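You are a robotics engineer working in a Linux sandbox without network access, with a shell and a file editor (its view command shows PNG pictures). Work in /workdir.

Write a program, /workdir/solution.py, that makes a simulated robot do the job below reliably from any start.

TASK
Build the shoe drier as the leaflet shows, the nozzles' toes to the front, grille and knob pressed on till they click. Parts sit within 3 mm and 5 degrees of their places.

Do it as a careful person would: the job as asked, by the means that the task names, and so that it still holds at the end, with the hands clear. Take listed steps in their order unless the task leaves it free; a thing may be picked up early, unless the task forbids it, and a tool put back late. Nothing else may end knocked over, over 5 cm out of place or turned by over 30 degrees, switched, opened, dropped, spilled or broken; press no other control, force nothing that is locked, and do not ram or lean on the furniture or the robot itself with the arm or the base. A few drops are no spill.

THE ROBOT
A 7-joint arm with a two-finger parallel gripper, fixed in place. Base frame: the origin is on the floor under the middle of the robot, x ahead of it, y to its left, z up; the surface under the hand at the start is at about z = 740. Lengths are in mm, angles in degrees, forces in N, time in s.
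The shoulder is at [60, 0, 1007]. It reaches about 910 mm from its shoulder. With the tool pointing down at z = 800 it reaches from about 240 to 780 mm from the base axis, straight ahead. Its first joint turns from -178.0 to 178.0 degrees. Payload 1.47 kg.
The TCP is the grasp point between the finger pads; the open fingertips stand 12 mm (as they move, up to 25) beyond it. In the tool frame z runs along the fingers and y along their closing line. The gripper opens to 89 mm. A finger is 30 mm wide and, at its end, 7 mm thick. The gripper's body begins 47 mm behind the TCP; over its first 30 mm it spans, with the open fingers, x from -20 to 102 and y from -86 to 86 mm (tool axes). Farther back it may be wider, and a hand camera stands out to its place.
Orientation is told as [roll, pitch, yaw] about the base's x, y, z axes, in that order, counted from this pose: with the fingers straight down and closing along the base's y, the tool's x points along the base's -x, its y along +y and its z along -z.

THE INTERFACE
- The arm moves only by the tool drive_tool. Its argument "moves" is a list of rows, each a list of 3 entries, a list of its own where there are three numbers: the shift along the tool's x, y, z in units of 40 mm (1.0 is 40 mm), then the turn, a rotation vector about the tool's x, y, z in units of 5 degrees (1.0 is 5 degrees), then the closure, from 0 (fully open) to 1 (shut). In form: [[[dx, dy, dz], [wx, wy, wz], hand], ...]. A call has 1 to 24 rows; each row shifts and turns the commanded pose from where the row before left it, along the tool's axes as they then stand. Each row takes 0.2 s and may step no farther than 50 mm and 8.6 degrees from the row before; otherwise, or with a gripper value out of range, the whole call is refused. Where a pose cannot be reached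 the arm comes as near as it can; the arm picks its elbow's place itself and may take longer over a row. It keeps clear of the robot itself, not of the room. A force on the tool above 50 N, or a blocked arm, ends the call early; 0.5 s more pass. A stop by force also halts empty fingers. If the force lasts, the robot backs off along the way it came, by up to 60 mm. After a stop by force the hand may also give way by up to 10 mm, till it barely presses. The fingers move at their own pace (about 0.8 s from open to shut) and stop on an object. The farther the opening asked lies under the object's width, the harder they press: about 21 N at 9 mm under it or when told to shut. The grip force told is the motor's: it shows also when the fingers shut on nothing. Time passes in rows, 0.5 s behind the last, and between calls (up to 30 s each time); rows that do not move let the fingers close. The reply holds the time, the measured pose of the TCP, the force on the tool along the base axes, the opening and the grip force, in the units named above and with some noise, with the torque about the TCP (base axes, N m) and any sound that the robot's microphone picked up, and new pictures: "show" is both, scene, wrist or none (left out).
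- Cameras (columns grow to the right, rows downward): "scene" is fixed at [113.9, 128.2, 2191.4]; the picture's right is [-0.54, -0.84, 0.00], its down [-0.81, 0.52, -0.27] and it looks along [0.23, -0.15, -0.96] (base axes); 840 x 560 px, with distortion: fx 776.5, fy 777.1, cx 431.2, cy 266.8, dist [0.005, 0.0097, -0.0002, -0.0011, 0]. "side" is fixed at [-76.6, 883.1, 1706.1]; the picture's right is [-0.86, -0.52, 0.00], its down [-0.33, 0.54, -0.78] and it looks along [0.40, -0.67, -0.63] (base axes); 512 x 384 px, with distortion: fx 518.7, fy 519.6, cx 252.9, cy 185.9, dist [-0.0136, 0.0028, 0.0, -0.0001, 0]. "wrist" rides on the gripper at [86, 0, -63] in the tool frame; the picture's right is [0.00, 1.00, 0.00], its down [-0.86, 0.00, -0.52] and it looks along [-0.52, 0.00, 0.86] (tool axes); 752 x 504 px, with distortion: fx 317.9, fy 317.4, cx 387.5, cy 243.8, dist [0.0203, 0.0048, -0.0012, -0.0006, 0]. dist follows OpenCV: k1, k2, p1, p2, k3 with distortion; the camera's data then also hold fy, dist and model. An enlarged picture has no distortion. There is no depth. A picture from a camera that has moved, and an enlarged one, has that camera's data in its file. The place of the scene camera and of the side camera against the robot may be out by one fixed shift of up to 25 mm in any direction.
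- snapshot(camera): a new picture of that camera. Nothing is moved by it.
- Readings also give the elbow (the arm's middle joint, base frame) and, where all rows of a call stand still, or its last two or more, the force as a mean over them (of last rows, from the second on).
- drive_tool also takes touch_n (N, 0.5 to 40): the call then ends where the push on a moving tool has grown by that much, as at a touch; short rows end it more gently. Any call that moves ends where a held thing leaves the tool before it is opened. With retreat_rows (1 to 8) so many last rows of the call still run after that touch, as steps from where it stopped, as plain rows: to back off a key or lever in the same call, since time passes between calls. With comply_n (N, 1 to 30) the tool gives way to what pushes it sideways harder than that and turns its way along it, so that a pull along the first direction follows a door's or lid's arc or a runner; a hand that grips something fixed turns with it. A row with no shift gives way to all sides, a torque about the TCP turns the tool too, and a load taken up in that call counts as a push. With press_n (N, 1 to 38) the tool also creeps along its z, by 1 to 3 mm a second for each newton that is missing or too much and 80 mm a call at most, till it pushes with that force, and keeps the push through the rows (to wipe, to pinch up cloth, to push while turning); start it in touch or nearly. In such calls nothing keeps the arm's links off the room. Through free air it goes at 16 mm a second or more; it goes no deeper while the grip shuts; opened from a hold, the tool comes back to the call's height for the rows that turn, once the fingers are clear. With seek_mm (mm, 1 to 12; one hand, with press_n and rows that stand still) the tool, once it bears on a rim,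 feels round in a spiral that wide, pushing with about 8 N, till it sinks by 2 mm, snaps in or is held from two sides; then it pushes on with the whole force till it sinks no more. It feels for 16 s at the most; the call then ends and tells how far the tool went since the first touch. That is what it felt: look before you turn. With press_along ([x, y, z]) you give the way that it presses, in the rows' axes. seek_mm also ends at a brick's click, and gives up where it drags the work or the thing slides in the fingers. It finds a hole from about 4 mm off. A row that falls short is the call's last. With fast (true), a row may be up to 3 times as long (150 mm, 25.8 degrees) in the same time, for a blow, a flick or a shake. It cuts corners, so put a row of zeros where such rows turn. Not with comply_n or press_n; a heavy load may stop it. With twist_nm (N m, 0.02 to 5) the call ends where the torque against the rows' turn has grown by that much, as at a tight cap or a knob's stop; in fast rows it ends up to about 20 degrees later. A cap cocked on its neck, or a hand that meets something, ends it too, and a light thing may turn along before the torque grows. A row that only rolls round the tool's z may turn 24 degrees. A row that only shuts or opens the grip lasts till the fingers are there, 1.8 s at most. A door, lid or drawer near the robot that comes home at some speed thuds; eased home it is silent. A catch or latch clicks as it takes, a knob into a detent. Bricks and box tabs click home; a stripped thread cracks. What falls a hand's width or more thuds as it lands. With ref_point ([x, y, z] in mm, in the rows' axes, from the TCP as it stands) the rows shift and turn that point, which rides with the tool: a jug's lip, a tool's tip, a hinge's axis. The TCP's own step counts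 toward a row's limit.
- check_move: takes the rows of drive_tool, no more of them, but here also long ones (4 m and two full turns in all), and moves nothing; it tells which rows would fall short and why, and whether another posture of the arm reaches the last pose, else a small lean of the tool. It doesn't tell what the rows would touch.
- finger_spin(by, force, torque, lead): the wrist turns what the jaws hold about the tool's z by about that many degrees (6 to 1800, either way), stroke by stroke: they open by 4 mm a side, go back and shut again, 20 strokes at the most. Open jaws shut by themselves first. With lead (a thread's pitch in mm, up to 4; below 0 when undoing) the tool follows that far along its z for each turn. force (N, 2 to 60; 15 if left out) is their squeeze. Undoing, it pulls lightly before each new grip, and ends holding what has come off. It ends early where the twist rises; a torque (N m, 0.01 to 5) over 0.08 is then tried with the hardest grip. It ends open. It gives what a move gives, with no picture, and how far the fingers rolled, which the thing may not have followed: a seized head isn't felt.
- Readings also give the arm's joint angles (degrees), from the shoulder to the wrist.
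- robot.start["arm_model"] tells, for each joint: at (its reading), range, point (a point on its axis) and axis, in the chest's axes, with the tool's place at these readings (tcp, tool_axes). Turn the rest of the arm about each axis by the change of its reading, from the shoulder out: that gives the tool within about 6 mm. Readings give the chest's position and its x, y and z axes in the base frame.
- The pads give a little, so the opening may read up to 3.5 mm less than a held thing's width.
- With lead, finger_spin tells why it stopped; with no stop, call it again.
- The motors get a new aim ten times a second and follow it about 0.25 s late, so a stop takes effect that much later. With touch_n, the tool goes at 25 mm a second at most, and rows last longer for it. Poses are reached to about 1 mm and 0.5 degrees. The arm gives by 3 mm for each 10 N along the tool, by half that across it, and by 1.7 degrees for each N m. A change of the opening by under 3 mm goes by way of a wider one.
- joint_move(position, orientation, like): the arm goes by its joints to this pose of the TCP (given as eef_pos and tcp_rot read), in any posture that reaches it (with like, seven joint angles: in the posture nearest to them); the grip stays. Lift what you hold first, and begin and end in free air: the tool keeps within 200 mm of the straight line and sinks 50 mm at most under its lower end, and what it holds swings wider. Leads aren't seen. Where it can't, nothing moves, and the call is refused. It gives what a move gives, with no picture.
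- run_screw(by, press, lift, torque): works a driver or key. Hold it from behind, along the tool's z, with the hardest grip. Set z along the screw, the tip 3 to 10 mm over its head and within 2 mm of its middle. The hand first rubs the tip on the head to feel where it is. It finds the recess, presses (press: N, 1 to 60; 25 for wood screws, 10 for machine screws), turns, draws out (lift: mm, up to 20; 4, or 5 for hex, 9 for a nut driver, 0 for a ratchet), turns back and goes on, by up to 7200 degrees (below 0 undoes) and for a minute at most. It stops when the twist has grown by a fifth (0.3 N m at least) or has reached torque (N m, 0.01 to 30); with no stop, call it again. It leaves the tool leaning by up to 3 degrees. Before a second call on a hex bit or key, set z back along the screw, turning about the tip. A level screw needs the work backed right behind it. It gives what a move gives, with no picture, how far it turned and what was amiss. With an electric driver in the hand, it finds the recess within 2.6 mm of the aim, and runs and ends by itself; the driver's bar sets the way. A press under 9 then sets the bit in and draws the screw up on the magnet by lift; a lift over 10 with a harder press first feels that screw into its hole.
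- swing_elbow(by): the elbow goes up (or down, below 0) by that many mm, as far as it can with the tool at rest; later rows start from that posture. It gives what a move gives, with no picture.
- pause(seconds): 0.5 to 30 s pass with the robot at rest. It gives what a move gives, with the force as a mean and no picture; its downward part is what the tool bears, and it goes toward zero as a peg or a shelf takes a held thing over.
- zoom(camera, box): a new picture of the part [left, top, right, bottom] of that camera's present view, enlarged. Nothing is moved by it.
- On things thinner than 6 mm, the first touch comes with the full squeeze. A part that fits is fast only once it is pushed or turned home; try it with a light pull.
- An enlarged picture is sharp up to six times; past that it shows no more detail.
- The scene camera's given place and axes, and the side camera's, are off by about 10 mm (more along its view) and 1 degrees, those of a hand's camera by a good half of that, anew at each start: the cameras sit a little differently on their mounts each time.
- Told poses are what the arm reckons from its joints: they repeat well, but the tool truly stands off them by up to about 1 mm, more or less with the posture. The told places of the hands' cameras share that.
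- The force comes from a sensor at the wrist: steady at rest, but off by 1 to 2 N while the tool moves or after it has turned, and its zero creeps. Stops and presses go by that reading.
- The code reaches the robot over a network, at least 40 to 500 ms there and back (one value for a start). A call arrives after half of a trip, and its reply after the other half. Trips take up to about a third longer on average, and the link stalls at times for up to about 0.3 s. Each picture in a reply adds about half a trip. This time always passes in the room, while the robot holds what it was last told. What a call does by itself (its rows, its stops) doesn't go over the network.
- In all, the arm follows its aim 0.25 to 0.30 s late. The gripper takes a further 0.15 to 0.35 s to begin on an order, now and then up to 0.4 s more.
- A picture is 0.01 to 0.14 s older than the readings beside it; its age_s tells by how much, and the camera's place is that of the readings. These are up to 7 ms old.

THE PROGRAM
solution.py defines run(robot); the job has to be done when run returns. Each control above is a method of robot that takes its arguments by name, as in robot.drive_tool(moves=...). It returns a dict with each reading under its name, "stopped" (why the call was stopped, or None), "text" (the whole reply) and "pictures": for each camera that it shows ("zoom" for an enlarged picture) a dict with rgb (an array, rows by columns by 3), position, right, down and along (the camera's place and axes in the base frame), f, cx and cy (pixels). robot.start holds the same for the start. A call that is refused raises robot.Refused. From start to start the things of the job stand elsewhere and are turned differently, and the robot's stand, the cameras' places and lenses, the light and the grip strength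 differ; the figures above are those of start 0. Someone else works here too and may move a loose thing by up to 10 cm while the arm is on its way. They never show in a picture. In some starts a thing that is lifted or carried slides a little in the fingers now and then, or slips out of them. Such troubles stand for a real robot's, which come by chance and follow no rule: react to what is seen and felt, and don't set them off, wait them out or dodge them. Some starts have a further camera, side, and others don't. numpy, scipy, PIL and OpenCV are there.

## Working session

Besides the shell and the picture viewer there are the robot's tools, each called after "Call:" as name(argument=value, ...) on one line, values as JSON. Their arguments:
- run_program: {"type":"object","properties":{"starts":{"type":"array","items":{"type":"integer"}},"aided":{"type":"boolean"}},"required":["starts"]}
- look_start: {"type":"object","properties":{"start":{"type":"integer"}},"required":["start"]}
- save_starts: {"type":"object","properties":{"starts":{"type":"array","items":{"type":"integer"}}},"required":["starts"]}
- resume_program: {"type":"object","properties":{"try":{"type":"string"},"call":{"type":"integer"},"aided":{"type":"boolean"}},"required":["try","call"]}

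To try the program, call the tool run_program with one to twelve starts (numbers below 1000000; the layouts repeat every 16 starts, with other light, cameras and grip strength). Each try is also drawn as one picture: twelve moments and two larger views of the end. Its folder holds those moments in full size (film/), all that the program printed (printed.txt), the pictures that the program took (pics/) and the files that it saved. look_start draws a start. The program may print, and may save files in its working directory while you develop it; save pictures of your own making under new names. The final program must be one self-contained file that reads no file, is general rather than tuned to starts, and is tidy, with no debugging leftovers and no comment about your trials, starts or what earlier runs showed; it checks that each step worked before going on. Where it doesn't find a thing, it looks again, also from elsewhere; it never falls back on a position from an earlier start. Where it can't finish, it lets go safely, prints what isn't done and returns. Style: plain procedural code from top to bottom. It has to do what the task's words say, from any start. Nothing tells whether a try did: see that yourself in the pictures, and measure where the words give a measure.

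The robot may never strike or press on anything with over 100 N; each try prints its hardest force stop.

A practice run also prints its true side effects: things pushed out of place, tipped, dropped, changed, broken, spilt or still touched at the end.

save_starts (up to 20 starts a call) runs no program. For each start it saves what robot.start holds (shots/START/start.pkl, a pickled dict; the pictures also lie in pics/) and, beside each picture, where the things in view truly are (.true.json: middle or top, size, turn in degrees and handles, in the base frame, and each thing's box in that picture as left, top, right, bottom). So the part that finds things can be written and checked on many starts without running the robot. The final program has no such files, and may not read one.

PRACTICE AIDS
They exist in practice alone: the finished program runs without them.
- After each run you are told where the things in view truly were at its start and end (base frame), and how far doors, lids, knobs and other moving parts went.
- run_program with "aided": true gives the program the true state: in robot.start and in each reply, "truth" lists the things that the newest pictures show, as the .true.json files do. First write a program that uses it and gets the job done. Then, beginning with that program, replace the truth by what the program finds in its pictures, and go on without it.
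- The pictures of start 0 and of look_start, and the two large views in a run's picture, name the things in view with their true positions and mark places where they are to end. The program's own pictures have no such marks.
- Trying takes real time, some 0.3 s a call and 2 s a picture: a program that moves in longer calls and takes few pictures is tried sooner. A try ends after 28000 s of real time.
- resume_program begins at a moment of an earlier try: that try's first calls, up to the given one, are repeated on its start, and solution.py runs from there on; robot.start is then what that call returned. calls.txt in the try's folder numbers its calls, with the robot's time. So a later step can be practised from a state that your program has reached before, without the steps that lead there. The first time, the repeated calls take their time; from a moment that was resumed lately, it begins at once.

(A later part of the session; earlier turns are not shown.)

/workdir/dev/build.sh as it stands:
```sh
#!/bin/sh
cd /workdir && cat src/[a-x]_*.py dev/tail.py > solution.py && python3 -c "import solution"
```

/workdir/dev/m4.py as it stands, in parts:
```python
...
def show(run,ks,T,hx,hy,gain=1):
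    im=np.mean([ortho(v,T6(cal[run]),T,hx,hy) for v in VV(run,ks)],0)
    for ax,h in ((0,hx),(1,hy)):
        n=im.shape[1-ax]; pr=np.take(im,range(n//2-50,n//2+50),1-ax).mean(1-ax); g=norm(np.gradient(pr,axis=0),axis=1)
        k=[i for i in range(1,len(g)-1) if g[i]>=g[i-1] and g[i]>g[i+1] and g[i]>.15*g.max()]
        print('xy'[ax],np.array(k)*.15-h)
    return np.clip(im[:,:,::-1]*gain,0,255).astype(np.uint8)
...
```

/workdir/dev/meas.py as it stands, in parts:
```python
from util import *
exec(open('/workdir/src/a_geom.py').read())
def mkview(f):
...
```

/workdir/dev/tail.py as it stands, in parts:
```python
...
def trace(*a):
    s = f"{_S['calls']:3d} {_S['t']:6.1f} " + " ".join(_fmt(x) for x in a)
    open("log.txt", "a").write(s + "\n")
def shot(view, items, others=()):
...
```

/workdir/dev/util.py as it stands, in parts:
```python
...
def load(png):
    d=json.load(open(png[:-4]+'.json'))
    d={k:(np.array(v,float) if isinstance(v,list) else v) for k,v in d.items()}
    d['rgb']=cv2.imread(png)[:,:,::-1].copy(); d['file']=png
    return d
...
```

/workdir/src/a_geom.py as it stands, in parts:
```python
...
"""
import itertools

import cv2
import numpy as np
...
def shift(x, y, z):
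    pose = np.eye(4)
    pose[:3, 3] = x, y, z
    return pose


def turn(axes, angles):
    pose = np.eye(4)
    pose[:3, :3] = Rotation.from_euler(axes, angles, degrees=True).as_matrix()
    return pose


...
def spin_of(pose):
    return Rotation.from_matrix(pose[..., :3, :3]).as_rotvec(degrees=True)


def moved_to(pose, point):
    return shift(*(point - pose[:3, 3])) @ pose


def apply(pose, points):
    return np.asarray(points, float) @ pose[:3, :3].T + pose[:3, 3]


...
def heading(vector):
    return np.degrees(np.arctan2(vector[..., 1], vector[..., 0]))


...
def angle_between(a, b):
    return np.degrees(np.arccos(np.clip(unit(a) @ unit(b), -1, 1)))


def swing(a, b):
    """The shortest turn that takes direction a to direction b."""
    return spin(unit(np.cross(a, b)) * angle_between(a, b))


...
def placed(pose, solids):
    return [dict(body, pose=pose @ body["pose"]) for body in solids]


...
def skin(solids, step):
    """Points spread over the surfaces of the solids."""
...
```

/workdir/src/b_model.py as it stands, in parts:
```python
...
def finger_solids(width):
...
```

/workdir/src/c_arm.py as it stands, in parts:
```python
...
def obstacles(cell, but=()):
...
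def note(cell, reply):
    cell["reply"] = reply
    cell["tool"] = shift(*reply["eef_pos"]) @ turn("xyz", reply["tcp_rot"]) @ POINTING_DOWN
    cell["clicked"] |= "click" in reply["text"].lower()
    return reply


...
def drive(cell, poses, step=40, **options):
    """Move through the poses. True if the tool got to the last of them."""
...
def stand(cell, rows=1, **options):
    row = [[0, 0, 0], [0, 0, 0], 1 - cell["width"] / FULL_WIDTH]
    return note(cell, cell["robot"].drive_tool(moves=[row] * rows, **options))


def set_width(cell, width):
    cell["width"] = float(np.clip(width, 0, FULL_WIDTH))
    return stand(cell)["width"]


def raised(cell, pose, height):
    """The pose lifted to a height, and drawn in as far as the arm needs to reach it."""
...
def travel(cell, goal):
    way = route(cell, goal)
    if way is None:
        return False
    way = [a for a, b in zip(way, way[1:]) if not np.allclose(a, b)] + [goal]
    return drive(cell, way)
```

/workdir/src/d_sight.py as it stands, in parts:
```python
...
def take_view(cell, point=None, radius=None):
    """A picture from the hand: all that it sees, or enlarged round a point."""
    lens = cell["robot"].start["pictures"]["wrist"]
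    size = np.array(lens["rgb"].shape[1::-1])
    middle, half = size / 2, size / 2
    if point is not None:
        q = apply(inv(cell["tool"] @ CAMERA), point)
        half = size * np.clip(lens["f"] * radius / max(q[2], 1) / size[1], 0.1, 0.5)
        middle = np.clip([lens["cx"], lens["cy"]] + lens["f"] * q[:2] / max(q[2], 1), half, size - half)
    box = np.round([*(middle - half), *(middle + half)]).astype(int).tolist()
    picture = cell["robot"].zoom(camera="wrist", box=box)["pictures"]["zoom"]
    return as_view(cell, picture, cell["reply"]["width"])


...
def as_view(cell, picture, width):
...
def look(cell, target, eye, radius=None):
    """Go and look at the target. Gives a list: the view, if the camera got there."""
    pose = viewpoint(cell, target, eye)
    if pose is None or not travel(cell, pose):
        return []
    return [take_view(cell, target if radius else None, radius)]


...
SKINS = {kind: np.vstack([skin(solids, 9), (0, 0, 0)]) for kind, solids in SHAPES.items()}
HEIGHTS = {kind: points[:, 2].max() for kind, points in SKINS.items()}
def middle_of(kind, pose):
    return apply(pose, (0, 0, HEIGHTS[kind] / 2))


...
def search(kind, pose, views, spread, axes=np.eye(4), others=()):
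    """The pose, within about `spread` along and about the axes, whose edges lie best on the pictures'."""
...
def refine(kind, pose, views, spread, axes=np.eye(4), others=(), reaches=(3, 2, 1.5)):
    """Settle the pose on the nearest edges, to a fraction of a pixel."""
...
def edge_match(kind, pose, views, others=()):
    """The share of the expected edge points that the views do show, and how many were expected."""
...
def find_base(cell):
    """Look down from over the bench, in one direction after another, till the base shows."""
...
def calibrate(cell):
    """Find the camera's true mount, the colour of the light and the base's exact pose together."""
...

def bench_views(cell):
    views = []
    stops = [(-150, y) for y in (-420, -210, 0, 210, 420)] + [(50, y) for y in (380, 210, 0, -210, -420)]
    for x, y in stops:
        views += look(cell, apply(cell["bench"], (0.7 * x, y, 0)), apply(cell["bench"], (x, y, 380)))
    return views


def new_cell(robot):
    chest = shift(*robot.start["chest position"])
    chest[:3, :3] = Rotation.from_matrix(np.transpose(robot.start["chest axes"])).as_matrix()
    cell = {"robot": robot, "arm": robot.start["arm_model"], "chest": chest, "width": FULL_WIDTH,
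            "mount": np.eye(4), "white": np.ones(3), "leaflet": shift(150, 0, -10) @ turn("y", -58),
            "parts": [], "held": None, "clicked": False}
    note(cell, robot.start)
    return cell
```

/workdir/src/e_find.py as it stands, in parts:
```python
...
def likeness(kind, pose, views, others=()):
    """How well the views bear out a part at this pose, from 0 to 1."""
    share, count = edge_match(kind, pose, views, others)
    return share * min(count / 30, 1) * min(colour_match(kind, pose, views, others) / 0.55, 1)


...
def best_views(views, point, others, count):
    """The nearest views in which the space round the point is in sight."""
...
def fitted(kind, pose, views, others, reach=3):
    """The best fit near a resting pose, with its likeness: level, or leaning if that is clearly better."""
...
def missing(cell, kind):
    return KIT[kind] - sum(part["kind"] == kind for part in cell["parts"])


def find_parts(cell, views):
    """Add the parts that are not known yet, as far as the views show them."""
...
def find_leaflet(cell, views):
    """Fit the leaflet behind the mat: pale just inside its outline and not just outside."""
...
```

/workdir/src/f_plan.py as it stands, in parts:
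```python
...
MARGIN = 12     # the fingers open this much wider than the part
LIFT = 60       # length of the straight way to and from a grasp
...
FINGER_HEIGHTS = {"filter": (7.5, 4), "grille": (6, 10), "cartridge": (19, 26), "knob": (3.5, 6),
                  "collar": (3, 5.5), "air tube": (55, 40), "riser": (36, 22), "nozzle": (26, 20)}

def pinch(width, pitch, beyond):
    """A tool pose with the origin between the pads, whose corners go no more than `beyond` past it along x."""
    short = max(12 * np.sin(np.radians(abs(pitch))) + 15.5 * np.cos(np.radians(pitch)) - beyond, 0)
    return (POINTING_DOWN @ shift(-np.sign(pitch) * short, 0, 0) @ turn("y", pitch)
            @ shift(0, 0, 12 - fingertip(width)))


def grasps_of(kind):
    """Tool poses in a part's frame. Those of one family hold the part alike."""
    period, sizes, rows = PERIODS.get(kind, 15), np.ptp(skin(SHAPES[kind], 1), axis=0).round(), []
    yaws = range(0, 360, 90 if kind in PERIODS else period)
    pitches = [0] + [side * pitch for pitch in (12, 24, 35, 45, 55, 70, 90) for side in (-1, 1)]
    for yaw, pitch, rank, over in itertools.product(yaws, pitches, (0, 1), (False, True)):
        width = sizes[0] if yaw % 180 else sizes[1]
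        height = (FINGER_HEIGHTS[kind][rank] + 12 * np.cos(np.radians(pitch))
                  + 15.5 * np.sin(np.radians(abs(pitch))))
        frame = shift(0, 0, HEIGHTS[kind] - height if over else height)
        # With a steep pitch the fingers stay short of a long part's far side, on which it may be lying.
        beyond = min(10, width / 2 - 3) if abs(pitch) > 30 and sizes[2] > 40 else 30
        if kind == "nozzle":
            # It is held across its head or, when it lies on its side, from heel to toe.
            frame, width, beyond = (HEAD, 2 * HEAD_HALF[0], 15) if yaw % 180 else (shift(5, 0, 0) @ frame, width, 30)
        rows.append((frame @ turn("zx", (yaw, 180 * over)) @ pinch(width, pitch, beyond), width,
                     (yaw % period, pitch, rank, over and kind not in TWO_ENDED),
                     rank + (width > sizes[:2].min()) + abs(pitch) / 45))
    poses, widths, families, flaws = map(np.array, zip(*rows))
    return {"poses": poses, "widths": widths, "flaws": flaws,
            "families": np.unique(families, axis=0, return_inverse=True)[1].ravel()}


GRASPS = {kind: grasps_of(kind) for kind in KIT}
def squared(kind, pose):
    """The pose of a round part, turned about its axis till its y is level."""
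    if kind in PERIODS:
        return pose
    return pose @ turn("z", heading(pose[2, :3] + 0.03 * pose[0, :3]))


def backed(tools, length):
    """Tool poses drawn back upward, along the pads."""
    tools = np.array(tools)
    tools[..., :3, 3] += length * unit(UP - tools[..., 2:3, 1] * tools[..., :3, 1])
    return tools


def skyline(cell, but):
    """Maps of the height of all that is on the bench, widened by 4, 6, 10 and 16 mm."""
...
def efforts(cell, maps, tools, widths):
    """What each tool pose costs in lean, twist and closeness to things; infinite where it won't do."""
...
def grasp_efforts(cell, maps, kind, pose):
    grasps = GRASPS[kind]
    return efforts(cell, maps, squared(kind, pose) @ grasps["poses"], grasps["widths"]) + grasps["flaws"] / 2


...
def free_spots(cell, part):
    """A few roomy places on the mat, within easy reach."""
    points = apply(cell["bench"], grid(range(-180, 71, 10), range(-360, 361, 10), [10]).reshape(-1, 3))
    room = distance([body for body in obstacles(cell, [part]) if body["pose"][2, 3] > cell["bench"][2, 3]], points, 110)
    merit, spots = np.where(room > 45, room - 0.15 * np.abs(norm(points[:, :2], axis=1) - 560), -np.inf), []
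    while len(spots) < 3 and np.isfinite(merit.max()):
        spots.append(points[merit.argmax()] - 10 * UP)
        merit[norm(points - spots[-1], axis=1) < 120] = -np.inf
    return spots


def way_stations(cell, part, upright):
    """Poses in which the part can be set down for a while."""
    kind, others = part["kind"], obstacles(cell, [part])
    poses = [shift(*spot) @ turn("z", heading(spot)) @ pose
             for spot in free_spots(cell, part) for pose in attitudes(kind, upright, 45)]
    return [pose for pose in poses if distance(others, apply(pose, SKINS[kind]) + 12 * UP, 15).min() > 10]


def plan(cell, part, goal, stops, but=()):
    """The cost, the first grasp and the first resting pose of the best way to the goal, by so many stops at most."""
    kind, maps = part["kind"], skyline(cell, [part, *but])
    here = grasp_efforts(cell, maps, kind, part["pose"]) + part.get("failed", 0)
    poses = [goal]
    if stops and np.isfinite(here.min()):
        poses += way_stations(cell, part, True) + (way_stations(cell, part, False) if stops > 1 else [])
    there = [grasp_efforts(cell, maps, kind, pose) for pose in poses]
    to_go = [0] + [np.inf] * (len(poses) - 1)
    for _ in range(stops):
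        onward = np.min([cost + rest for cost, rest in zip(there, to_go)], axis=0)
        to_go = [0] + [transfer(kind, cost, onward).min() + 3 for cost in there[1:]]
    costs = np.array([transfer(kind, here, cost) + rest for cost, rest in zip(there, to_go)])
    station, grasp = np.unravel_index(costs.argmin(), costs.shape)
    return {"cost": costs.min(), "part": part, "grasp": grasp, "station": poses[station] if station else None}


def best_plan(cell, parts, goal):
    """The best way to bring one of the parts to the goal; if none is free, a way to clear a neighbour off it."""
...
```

Call:
resume_program(try="008_start24", call=126)

```text
start 24: the program ran to its end; ended at 265 s after 7 calls; force stops 0; side effects: none; picture: runs/012_start24/film.png
truly, at the start (base frame, mm): drip collar middle [397.0, 494.0, 748.0], turned 75.0 degrees; air tube middle [470.0, 414.0, 792.0], turned 1.0 degrees; nozzle middle [400.0, -175.0, 784.0], turned -90.0 degrees; drip collar middle [370.0, 381.0, 758.0], turned -57.0 degrees; air tube middle [634.0, 251.0, 792.0], turned -83.0 degrees; nozzle middle [400.0, -285.0, 784.0], turned -90.0 degrees; drip collar middle [499.0, 499.0, 748.0], turned 61.0 degrees; air tube middle [652.0, 375.0, 792.0], turned 158.0 degrees; riser tube middle [516.0, -341.0, 782.0], turned -154.0 degrees; nozzle middle [515.0, -175.0, 784.0], turned -90.0 degrees; drip collar middle [612.0, 492.0, 748.0], turned -118.0 degrees; air tube middle [657.0, 305.0, 792.0], turned 85.0 degrees; riser tube middle [624.0, -272.0, 782.0], turned 9.0 degrees; nozzle middle [515.0, -285.0, 784.0], turned -90.0 degrees; charcoal cartridge middle [338.0, -235.0, 772.0], turned -91.0 degrees; charcoal cartridge middle [429.0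, -118.0, 772.0], turned 34.0 degrees
truly, at the end (base frame, mm): drip collar middle [397.0, 494.0, 748.0], turned 75.0 degrees; air tube middle [470.0, 414.0, 792.0], turned 1.0 degrees; nozzle middle [400.0, -175.0, 784.0], turned -90.0 degrees; drip collar middle [370.0, 381.0, 758.0], turned -57.0 degrees; air tube middle [634.0, 251.0, 792.0], turned -83.0 degrees; nozzle middle [400.0, -285.0, 784.0], turned -90.0 degrees; drip collar middle [499.0, 499.0, 748.0], turned 61.0 degrees; air tube middle [652.0, 375.0, 792.0], turned 158.0 degrees; riser tube middle [516.0, -341.0, 782.0], turned -154.0 degrees; nozzle middle [515.0, -175.0, 784.0], turned -90.0 degrees; drip collar middle [612.0, 492.0, 748.0], turned -118.0 degrees; air tube middle [657.0, 305.0, 792.0], turned 85.0 degrees; riser tube middle [624.0, -272.0, 782.0], turned 9.0 degrees; nozzle middle [515.0, -285.0, 784.0], turned -90.0 degrees; charcoal cartridge middle [516.0, 97.0, 817.0], turned -1.0 degrees; charcoal cartridge middle [517.0, 5.0, 817.0], turned -11.0 degrees
open [506.8, 49.8, 823.1] [-0.1, -0.2, -0.1] 41.2 None 
up [506.0, 47.7, 883.4] [0.1, 0.1, 0.1] 41.2 None 
shut [506.2, 47.8, 883.5] [0.1, -0.1, -0.1] 0.0 None 
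front [436.1, 47.8, 883.5] [-0.1, -0.1, -0.3] 0.0 None 
down [436.7, 50.2, 793.3] [-0.2, 0.4, 0.1] 0.0 None 
push [453.8, 50.2, 792.9] [-0.8, 0.3, -0.5] 0.0 None stopped in row 14: the force on the tool
back [434.6, 50.6, 793.2] [0.3, 0.0, 0.2] 0.0 None
```

```bash
cd /workdir && python - <<'E'
def sub(p, a, b):
    s=open(p).read(); assert s.count(a)==1,(p,a,s.count(a)); open(p,'w').write(s.replace(a,b))
sub('src/a_geom.py','import itertools\n','import itertools\nimport re\n')
sub('src/c_arm.py','''    cell["tool"] = shift(*reply["eef_pos"]) @ turn("xyz", reply["tcp_rot"]) @ POINTING_DOWN
    cell["clicked"] |= "click" in reply["text"].lower()
''','''    cell["tool"] = shift(*(reply["eef_pos"] + cell["bias"])) @ turn("xyz", reply["tcp_rot"]) @ POINTING_DOWN
    # A catch snaps or clicks as it takes, and pops as it comes undone.
    for sound in re.findall("snap|click|pop", str(reply.get("heard"))):
        cell["clicked"] = sound != "pop"
''')
sub('src/d_sight.py','''    return as_view(cell, picture, cell["reply"]["width"])
''','''    view = as_view(cell, picture, cell["reply"]["width"])
    # The tool's readings are kept in step with the places told for its camera.
    tool = view["told"] @ inv(CAMERA)
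    cell["bias"] += 0.2 * (tool - cell["tool"])[:3, 3]
    cell["tool"] = tool
    return view
''')
sub('src/d_sight.py','''"mount": np.eye(4), "white": np.ones(3), "leaflet": shift(150, 0, -10) @ turn("y", -58),
            "parts": [],''','''"bias": np.zeros(3), "mount": np.eye(4), "white": np.ones(3),
            "leaflet": shift(150, 0, -10) @ turn("y", -58), "parts": [],''')
sub('src/d_sight.py','''def bench_views(cell):
    views = []
    stops = [(-150, y) for y in (-420, -210, 0, 210, 420)] + [(50, y) for y in (380, 210, 0, -210, -420)]
    for x, y in stops:
        views += look(cell, apply(cell["bench"], (0.7 * x, y, 0)), apply(cell["bench"], (x, y, 380)))
    return views
''','''def bench_views(cell, aside, height):
    """Views of the whole bench, each taken that far aside from what it shows."""
    stops = [(-150, y) for y in (-420, -210, 0, 210, 420)] + [(50, y) for y in (380, 210, 0, -210, -420)]
    return [view for x, y in stops
            for view in look(cell, *apply(cell["bench"], [(0.7 * x, y, 0), (x, y + aside, height)]))]


def views_round(cell, point, spread, height, radius=None):
    return [view for angle in (180, 70, -70)
            for view in look(cell, point, point + apply(turn("z", heading(point) + angle), (spread, 0, height)), radius)]
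''')
sub('src/f_plan.py','"nozzle": (26, 20)}','"nozzle": (20, 25)}')
sub('src/f_plan.py','''        if kind == "nozzle":
            # It is held across its head or, when it lies on its side, from heel to toe.
            frame, width, beyond = (HEAD, 2 * HEAD_HALF[0], 15) if yaw % 180 else (shift(5, 0, 0) @ frame, width, 30)
        rows.append((frame @ turn("zx", (yaw, 180 * over)) @ pinch(width, pitch, beyond), width,
                     (yaw % period, pitch, rank, over and kind not in TWO_ENDED),
                     rank + (width > sizes[:2].min()) + abs(pitch) / 45))
''','''        flaw = rank + (width > sizes[:2].min()) + abs(pitch) / 45
        if kind == "nozzle":
            if over:
                continue
            # The pads bear on both neck and head, best with the camera at the heel, where it sees the plug.
            frame, width, beyond = SIDE_HOLDS[rank] if yaw % 180 else (shift(-9, 0, 0) @ frame, 36, 30)
            flaw += 2 * (yaw != 0)
        rows.append((frame @ turn("zx", (yaw, 180 * over)) @ pinch(width, pitch, beyond), width,
                     (yaw % period, pitch, rank, over and kind not in TWO_ENDED), flaw))
''')
sub('src/f_plan.py','''"nozzle": (20, 25)}
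''','''"nozzle": (20, 25)}

# A nozzle on its side is held from heel to toe, or by the toe alone: frame, width and depth.
SIDE_HOLDS = (HEAD @ shift(0, 0, -2), 76, 8), (HEAD @ shift(22, 0, 0) @ turn("y", 90), 26, 10)
''')
sub('src/f_plan.py','range(-180, 71, 10)','range(-160, 61, 10)')
sub('src/f_plan.py','''    here = grasp_efforts(cell, maps, kind, part["pose"]) + part.get("failed", 0)
''','''    here = grasp_efforts(cell, maps, kind, part["pose"])
    for tool in cell["failed"]:
        apart = inv(tool) @ squared(kind, part["pose"]) @ GRASPS[kind]["poses"]
        here += 2 * (norm(apart[:, :3, 3], axis=1) < 25) * (norm(spin_of(apart), axis=1) < 35)
''')
sub('src/d_sight.py','"held": None,','"held": None, "failed": [],')
E
cat > src/g_act.py <<'E'


# ---------------------------------------------------------------- keeping track of the parts

def forget(cell, part):
    cell["parts"] = [other for other in cell["parts"] if other is not part]


def all_known(cell):
    return not any(missing(cell, kind) for kind in KIT)


def review(cell, views):
    """Forget the loose parts that the views should show and don't. True if all are still there."""
    count = len(cell["parts"])
    for part in cell["parts"]:
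        kind, pose, others = part["kind"], part["pose"], obstacles(cell, [part])
        near = best_views(views, middle_of(kind, pose), others, 3)
        if part["place"] is None and edge_match(kind, pose, near, others)[1] > 45:
            if likeness(kind, pose, near, others) < 0.45 and fitted(kind, pose, near, others, 1.5)[0] < 0.42:
                trace("GONE", kind, pose[:3, 3], likeness(kind, pose, near, others), shot(near[0], [(kind, pose)], others))
                forget(cell, part)
    return len(cell["parts"]) == count


def survey(cell):
    """Look over the bench for the parts that are not known, from elsewhere if some don't show."""
    set_width(cell, FULL_WIDTH)
    views = []
    for aside, height in ((0, 380), (-100, 310), (100, 310)):
        views += bench_views(cell, aside, height)
        if not cell["parts"]:
            find_leaflet(cell, views)
        review(cell, views)
        find_parts(cell, views)
        trace("SURVEY", len(views), {kind: missing(cell, kind) for kind in KIT if missing(cell, kind)})
        if all_known(cell):
            return


def look_round(cell, point):
    """Bring what is known up to date: round a point first, over the whole bench if need be."""
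    set_width(cell, FULL_WIDTH)
    views = views_round(cell, point, 90, 330)
    review(cell, views)
    if not all_known(cell):
        find_parts(cell, views)
    trace("ROUND", len(views), {kind: missing(cell, kind) for kind in KIT if missing(cell, kind)})
    if not all_known(cell):
        survey(cell)


def unspun(kind, pose, like):
    """The pose of a round part, turned about its axis to be nearest to another."""
    return pose if kind in PERIODS else moved_to(swing(like[:3, 2], pose[:3, 2]) @ like, pose[:3, 3])


def twins(kind, pose):
    """The poses in which a part looks the same as in this one."""
    ends = [np.eye(4)] + [shift(0, 0, HEIGHTS[kind]) @ turn("x", 180)] * (kind in TWO_ENDED)
    return np.array([squared(kind, pose) @ end @ turn("z", yaw)
                     for end in ends for yaw in range(0, 360, PERIODS.get(kind, 15))])


def offset(part, goal):
    """How far a part is from a goal, in mm and in degrees."""
    kind, pose = part["kind"], part["pose"]
    return (norm(middle_of(kind, pose) - middle_of(kind, goal)),
            min(norm(spin_of(inv(twin) @ unspun(kind, pose, twin))) for twin in twins(kind, goal)))


def see_part(cell, part):
    """Measure a part from where the hand is. If it isn't there, it is forgotten."""
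    kind, pose = part["kind"], part["pose"]
    view = take_view(cell, middle_of(kind, pose), 75)
    score, seen = fitted(kind, pose, [view], obstacles(cell, [part]), 2)
    trace("see", kind, score, seen[:3, 3] - pose[:3, 3], angle_between(seen[:3, 2], pose[:3, 2]), shot(view, [(kind, seen)]))
    part["pose"] = unspun(kind, seen, pose)
    if score < 0.5:
        forget(cell, part)
    return score >= 0.5


# ---------------------------------------------------------------- taking a part

def holding(cell):
    return -6 < cell["reply"]["width"] - cell["span"] < 4


def let_go(cell):
    set_width(cell, max(cell["span"], cell["reply"]["width"]) + MARGIN)
    cell["held"] = None
    drive(cell, [backed(cell["tool"], LIFT)], step=15)


def pick(cell, part, index):
    """Look at the part from close by, take it and lift it. True if it is in the hand."""
    kind = part["kind"]
    grasp, cell["span"] = GRASPS[kind]["poses"][index], GRASPS[kind]["widths"][index]
    part["pose"], cell["width"] = squared(kind, part["pose"]), min(cell["span"] + MARGIN, FULL_WIDTH)
    planned = part["pose"] @ grasp
    cell["failed"].append(planned)
    if not (travel(cell, backed(planned, LIFT)) and see_part(cell, part)):
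        return False
    goal = part["pose"] @ grasp
    if norm((goal - planned)[:3, 3]) > 6 or norm(spin_of(inv(planned) @ goal)) > 10:
        return False
    drive(cell, [backed(goal, LIFT - 15)], step=15)
    if not drive(cell, [goal], step=5, touch_n=6) and norm((goal - cell["tool"])[:3, 3]) > 2:
        drive(cell, [backed(goal, LIFT)], step=15)
        return False
    set_width(cell, cell["span"] - 12)
    stand(cell, 2)
    miss = inv(cell["tool"]) @ goal
    trace("closed", cell["reply"]["width"], cell["span"], miss[:3, 3], spin_of(miss), cell["reply"]["force"], cell["reply"]["gripper_force"])
    cell["held"] = part
    cell["grip"] = shift(miss[0, 3], 0, miss[2, 3]) @ turn("y", spin_of(miss)[1]) @ inv(grasp)
    if holding(cell) and drive(cell, [backed(cell["tool"], LIFT)], step=12) and holding(cell):
        cell["failed"].pop()
        return True
    let_go(cell)
    return False


def see_grip(cell):
    """Measure how the part sits between the pads. False if it doesn't show there."""
    kind, others, fits = cell["held"]["kind"], obstacles(cell), []
    view = take_view(cell, middle_of(kind, cell["tool"] @ cell["grip"]), 18 + norm(np.ptp(SKINS[kind], axis=0)) / 2)
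    tool = cell["tool"]
    for slide, swivel in ((1.5, 0), (5, 0), (10, 0), (6, -20), (6, 20), (6, -45), (6, 45)):
        spread = slide, 0.6, slide, 0.5, 2 * slide, 0.5
        fit = search(kind, tool @ turn("y", swivel) @ cell["grip"], [view], spread, tool, others)
        fit = refine(kind, fit, [view], spread, tool, others, (4, 3, 2))
        fits.append((likeness(kind, fit, [view], others) - 0.008 * slide, fit))
        if len(fits) > 1 and max(score for score, _ in fits) > 0.8:
            break
    score, fit = max(fits, key=lambda pair: pair[0])
    trace("grip", kind, [f[0] for f in fits], (inv(tool) @ fit)[:3, 3] - cell["grip"][:3, 3], spin_of(inv(tool) @ fit @ inv(cell["grip"])), shot(view, [(kind, fit)]))
    if score > 0.45:
        cell["grip"] = unspun(kind, inv(tool) @ fit, cell["grip"])
    return score > 0.45


# ---------------------------------------------------------------- leaving a part

# The opening with which the fingertips press on a part; they are shut for the others.
PRESS_WIDTHS = {"collar": 41, "air tube": 22, "riser": 22}


def see_seat(cell, place):
    """Where the seat is, as seen from the same place as the part that is to go there; or None."""
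    view, held = take_view(cell), placed(cell["tool"] @ cell["grip"], SHAPES[cell["held"]["kind"]])
    seat, goal = SEATS[place], cell["base"] @ SEATS[place]["pose"]
    if seat["kind"] in ("riser", "nozzle"):
        mouth = goal[:3, 3] + seat["depth"] * UP
        under = min((part for part in cell["parts"] if part["place"] is not None),
                    key=lambda part: norm(apply(part["pose"], HEIGHTS[part["kind"]] * UP) - mouth))
        kind, pose, others = under["kind"], under["pose"], obstacles(cell, [under]) + held
        spread = 1.5, 1.5, 0.3, 0.1, 0.1, 0
    else:
        kind, pose, spread = "base", cell["base"], (1.5, 1.5, 0.7, 0.15, 0.15, 0.4)
        others = held + [body for part in cell["parts"] if part is not cell["held"]
                         for body in placed(part["pose"], SHAPES[part["kind"]])]
    seen = refine(kind, search(kind, pose, [view], spread, others=others), [view], spread, others=others)
    share, count = edge_match(kind, seen, [view], others)
    trace("seat", kind, share, count, (seen @ inv(pose) @ goal - goal)[:3, 3], spin_of(seen @ inv(pose)), shot(view, [(kind, seen)], others))
    return seen @ inv(pose) @ goal if share > 0.5 and count > 20 else None


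def best_tool(cell, goals):
    """The easiest tool pose that has the held part in one of the goal poses, or None."""
    maps, tools = skyline(cell, []), np.reshape(goals, (-1, 4, 4)) @ inv(cell["grip"])
    for allowance in (1, 3):
        cost = efforts(cell, maps, shift(0, 0, allowance) @ tools, np.full(len(tools), cell["span"]))
        if np.isfinite(cost).any():
            return tools[cost.argmin()]
    return None


def carry(cell, goals, height):
    """Bring the held part over one of the goal poses, and give that pose; or None."""
    for _ in range(3):
        tool = best_tool(cell, goals)
        if tool is None:
            trace("NO TOOL")
            return None
        goal, over = tool @ cell["grip"], shift(0, 0, height) @ tool
        change = inv(cell["tool"]) @ over
        near = norm(change[:3, 3]) < 40 and norm(spin_of(change)) < 25
        if not ((drive(cell, [over], step=15) if near else travel(cell, over)) and holding(cell) and see_grip(cell)):
            return None
        slide = inv(tool) @ goal @ inv(cell["grip"])
        if norm(slide[:3, 3]) < 4 and norm(spin_of(slide)) < 5:
            return goal
    return None


def lower(cell, goal, depth):
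    """Lower the held part to the goal till it bears. Gives how far above the goal it stopped."""
    tool = goal @ inv(cell["grip"])
    if drive(cell, [shift(0, 0, depth + 12) @ tool, shift(0, 0, depth + 3) @ tool], step=5, touch_n=8):
        drive(cell, [shift(0, 0, -3.5) @ tool], step=1.6, touch_n=6)
    trace("lowered", (cell["tool"] - tool)[:3, 3], cell["reply"]["force"], bool(cell["reply"]["stopped"]))
    return height_over(cell, goal)


def height_over(cell, goal):
    return (cell["tool"] @ cell["grip"] - goal)[2, 3]


def put_down(cell, goals):
    """Leave the held part on the mat in one of these poses. True if it is seen to rest there."""
    part, goal = cell["held"], carry(cell, goals, 35)
    if goal is None or lower(cell, goal, 3) > 6 or not holding(cell):
        return False
    part["pose"] = goal
    let_go(cell)
    return see_part(cell, part)


def press_home(cell, part, force):
    """Press on the top of a part, from the pose over it in which the hand is."""
    kind, start = part["kind"], cell["tool"]
    set_width(cell, PRESS_WIDTHS.get(kind, 0))
    tips = apply(start, skin(finger_solids(cell["width"]), 5))
    top = apply(part["pose"], (-17, 0, 58)) if kind == "nozzle" else middle_of(kind, part["pose"]) + HEIGHTS[kind] / 2 * UP
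    tool = shift(*(top - tips[tips[:, 2] < tips[:, 2].min() + 3].mean(0))) @ start
    if drive(cell, [shift(0, 0, 6) @ tool], step=5, touch_n=6):
        drive(cell, [shift(0, 0, -12) @ tool], step=1.2, touch_n=force)
    trace("pressed", (cell["tool"] - tool)[:3, 3], cell["reply"]["force"], bool(cell["reply"]["stopped"]))
    drive(cell, [shift(0, 0, 10) @ tool, start], step=8)
    set_width(cell, cell["span"] + MARGIN)


def insert(cell, place):
    """Guide the held part into its seat. Gives the seat's pose if the part went all the way in."""
    kind, depth = SEATS[place]["kind"], SEATS[place]["depth"]
    expected = cell["base"] @ SEATS[place]["pose"]
    for attempt in range(3):
        goal = carry(cell, twins(kind, expected), depth + 35)
        seen = None if goal is None else see_seat(cell, place)
        if seen is None:
            return None
        goal, cell["clicked"] = seen @ inv(expected) @ goal, False
        if lower(cell, goal, depth) > 4 and attempt and holding(cell):
            stand(cell, 8, press_n=8, seek_mm=3, press_along=(-cell["tool"][2, :3]).tolist())
            trace("sought", height_over(cell, goal))
        if not holding(cell):
            return None
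        if height_over(cell, goal) < (6 if kind in CLICKING else 3) or cell["clicked"]:
            return seen
        drive(cell, [shift(0, 0, depth + 35 - height_over(cell, goal)) @ cell["tool"]], step=8)
    return None


def fit_on(cell, place):
    """Put the held part on the drier. True if it is seen to sit there, and has clicked if it should."""
    part, goal = cell["held"], insert(cell, place)
    if goal is None:
        return False
    part["pose"] = goal
    let_go(cell)
    for force in (8, 14, 22, None):
        if not see_part(cell, part):
            return False
        gap, angle = offset(part, goal)
        trace("LEFT", place, gap, angle)
        if gap < 3 and angle < 4 and (cell["clicked"] or part["kind"] not in CLICKING):
            part.update(place=place, pose=goal)
            return True
        if gap > 10 or angle > 20 or not force:
            return False
        press_home(cell, part, force)
        part["pose"] = goal


def free_hand(cell):
    """Set down whatever the hand still holds, and forget where that part was."""
    part = cell["held"]
    if part and holding(cell):
        drive(cell, [shift(0, 0, 15) @ cell["tool"]], step=10)
        for upright in (True, False):
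            if cell["held"] and holding(cell):
                put_down(cell, [twins(part["kind"], pose) for pose in way_stations(cell, part, upright)])
    if cell["held"] and holding(cell):
        # How it sits in the fingers is not known, so the mat is found by touch.
        for spot in free_spots(cell, part):
            tool = moved_to(turn("z", heading(spot) + 180) @ POINTING_DOWN, spot + 20 * UP)
            if travel(cell, shift(0, 0, 110) @ tool):
                drive(cell, [tool], step=4, touch_n=4)
                break
    if cell["held"]:
        let_go(cell)
        forget(cell, part)


# ---------------------------------------------------------------- the job

def empty_seats(cell):
    return sorted(set(range(len(SEATS))) - {part["place"] for part in cell["parts"]})


def advance(cell, place):
    """Make one move toward filling a seat. True if the move came off."""
    kind, goal = SEATS[place]["kind"], cell["base"] @ SEATS[place]["pose"]
    loose = [part for part in cell["parts"] if part["kind"] == kind and part["place"] is None]
    way = best_plan(cell, loose, goal)
    if way is None:
        trace("NO PLAN", place)
        for part in loose:
            forget(cell, part)
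        look_round(cell, (loose[0]["pose"] if loose else goal)[:3, 3])
        return False
    part = way["part"]
    trace("PLAN", place, part["kind"], part["pose"][:3, 3], way["cost"], angle_between(GRASPS[part["kind"]]["poses"][way["grasp"]][:3, 2], -UP), way["station"] is not None)
    middle, cell["width"] = middle_of(part["kind"], part["pose"]), FULL_WIDTH
    done = review(cell, look(cell, middle, middle + 320 * UP)) and pick(cell, part, way["grasp"]) and see_grip(cell)
    if done:
        done = fit_on(cell, place) if way["station"] is None else put_down(cell, twins(part["kind"], way["station"]))
    if not done:
        trace("FAILED")
        free_hand(cell)
        look_round(cell, np.append(cell["tool"][:2, 3], cell["bench"][2, 3]))
    return done


def inspect(cell):
    """Look at the drier from three sides; a part that is off its seat counts as loose again."""
    set_width(cell, FULL_WIDTH)
    views = views_round(cell, apply(cell["base"], (0, 0, 110)), 170, 300, 190)
    for part in cell["parts"]:
        kind, others = part["kind"], obstacles(cell, [part])
        if part["place"] is None:
            continue
        goal = cell["base"] @ SEATS[part["place"]]["pose"]
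        if edge_match(kind, goal, views, others)[1] > 45:
            score, part["pose"] = fitted(kind, goal, views, others, 1.5)
            gap, angle = offset(part, goal)
            trace("INSPECT", part["place"], kind, score, gap, angle)
            if score < 0.4:
                forget(cell, part)
            elif gap > 3 or angle > 4.5:
                part["place"] = None
    trace("views", [shot(view, [(part["kind"], part["pose"]) for part in cell["parts"]], obstacles(cell)) for view in views])


def build(cell):
    """Fill the seats in the leaflet's order, for as long as that gets on."""
    moves = np.zeros(len(SEATS))
    survey(cell)
    while empty_seats(cell) and moves[empty_seats(cell)[0]] < 9:
        place = empty_seats(cell)[0]
        moves[place] += 1 if advance(cell, place) else 1.5
        if not empty_seats(cell):
            inspect(cell)


def run(robot):
    cell = new_cell(robot)
    if not any(find_base(cell) and calibrate(cell) for _ in range(2)):
        print("Not done: the drier's base was not found, so nothing is built.")
        return
    try:
        build(cell)
    except robot.Refused as refusal:
        print("The robot refused a move:", refusal)
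        free_hand(cell)
    drive(cell, [raised(cell, cell["tool"], cell["bench"][2, 3] + 330)[0]])
    left = [SEATS[place]["kind"] for place in empty_seats(cell)]
    print("Not done, still to be fitted: " + ", ".join(left) if left else "The shoe drier is built.")
E
cat > dev/t6.py <<'E'
from off import *
import off
off.trace=lambda *a: None
for s in map(int,sys.argv[1:]):
    cell=pickle.load(open(f'cell{s}.pkl','rb')); t0=time.time(); out=[]; cell['failed']=[]
    for i,st in enumerate(SEATS):
      for it in range(6):
        goal=cell['base']@st['pose']; P=[p for p in cell['parts'] if p['kind']==st['kind'] and p['place'] is None]
        best=best_plan(cell,P,goal)
        if best is None: out.append('FAIL'+st['kind']); P[0].update(pose=goal,place=i); break
        k=best['part']['kind']; g=GRASPS[k]['poses'][best['grasp']]
        out.append(f"{k[:3]}:{best['cost']:.1f}"+(f"/p{angle_between(g[:3,2],-UP):.0f}w{GRASPS[k]['widths'][best['grasp']]:.0f}" if g[2,2]>-.999 else ''))
        if best['station'] is None: best['part'].update(pose=goal,place=i); break
        best['part'].update(pose=best['station']); out[-1]='>'+out[-1]+str(apply(inv(cell['base']),best['station'][:3,3]).round())
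    print(s,round(time.time()-t0),' '.join(out))
E
sh dev/build.sh; cd dev; (OMP_NUM_THREADS=1 python t6.py 2 3 6 7 > a.txt 2>&1 &  OMP_NUM_THREADS=1 python t6.py 0 11 15 4 > b.txt 2>&1; wait); cat a.txt b.txt
```

```text
2 30 >air:0.8/p12w36[-140. -140.    0.] fil:4.3/p35w62 gri:3.3 car:0.0 car:1.9/p12w22 kno:1.2 col:1.4 col:1.4 col:3.9/p24w54 col:5.8/p35w54 air:0.0 air:0.0 air:0.0 air:0.1 ris:0.0 ris:0.0 noz:0.1 noz:0.1 noz:1.8/p12w36 >noz:26.3/p78w26[-135.  373.   18.] >noz:12.1/p49w76[-160.  230.    0.] noz:0.0
3 17 fil:0.9 gri:4.2/p12w76 car:0.0 car:0.9 kno:1.3 col:1.5 col:1.5 col:1.7 col:2.4/p12w54 air:0.0 air:0.0 air:0.0 air:0.0 ris:0.0 ris:6.3/p55w36 noz:0.1 noz:0.1 noz:0.1 noz:1.0
6 16 fil:0.6 gri:3.4 car:0.0 car:0.0 kno:1.3 col:1.4 col:1.4 col:1.7 col:1.8 air:0.0 air:0.0 air:0.0 air:0.7/p12w36 ris:0.0 ris:6.8/p55w36 noz:0.1 noz:0.1 noz:0.1 noz:2.4/p12w36
7 21 fil:1.1 gri:3.7 car:0.0 car:0.0 kno:1.3 col:1.4 col:1.9 col:2.2/p12w54 col:4.0/p24w54 air:0.0 air:0.0 air:0.0 air:1.5/p24w36 ris:0.2 >ris:11.2/p125w36[-188.  214.   18.] ris:4.9/p55w36 noz:0.0 noz:0.0 noz:0.6/p12w36 noz:1.1
0 16 fil:0.7 gri:3.6 car:0.0 car:0.0 kno:1.3 col:1.5 col:1.5 col:3.6/p12w54 col:3.6/p24w54 air:7.5/p45w36 air:0.0 air:0.0 air:0.0 ris:0.0 ris:0.5/p12w36 noz:0.1 noz:0.1 noz:0.1 noz:0.2
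11 17 fil:1.1/p12w40 gri:3.4 car:0.0 car:0.0 kno:1.3 col:1.4 col:1.4 col:1.6 col:2.4 air:5.5/p45w36 air:6.1/p55w36 air:0.0 air:0.0 ris:0.0 ris:0.0 noz:0.1 noz:0.1 noz:0.1 noz:1.1
15 17 fil:5.4/p24w40 gri:3.3 car:0.1 car:0.2 kno:1.3 col:1.4 col:1.4 col:1.6 col:6.6/p24w54 air:6.7/p35w36 air:0.0 air:0.0 air:0.0 ris:0.1 ris:0.0 noz:0.1 noz:0.0 noz:0.1 noz:0.1
4 17 fil:1.4 gri:3.1 car:0.0 car:0.1 kno:1.4 col:1.5 col:1.5 col:2.3/p12w54 col:2.4 air:7.6/p55w36 air:0.0 air:0.0 air:0.1 ris:0.0 ris:0.0 noz:0.1 noz:0.1 noz:0.1 noz:0.2
```

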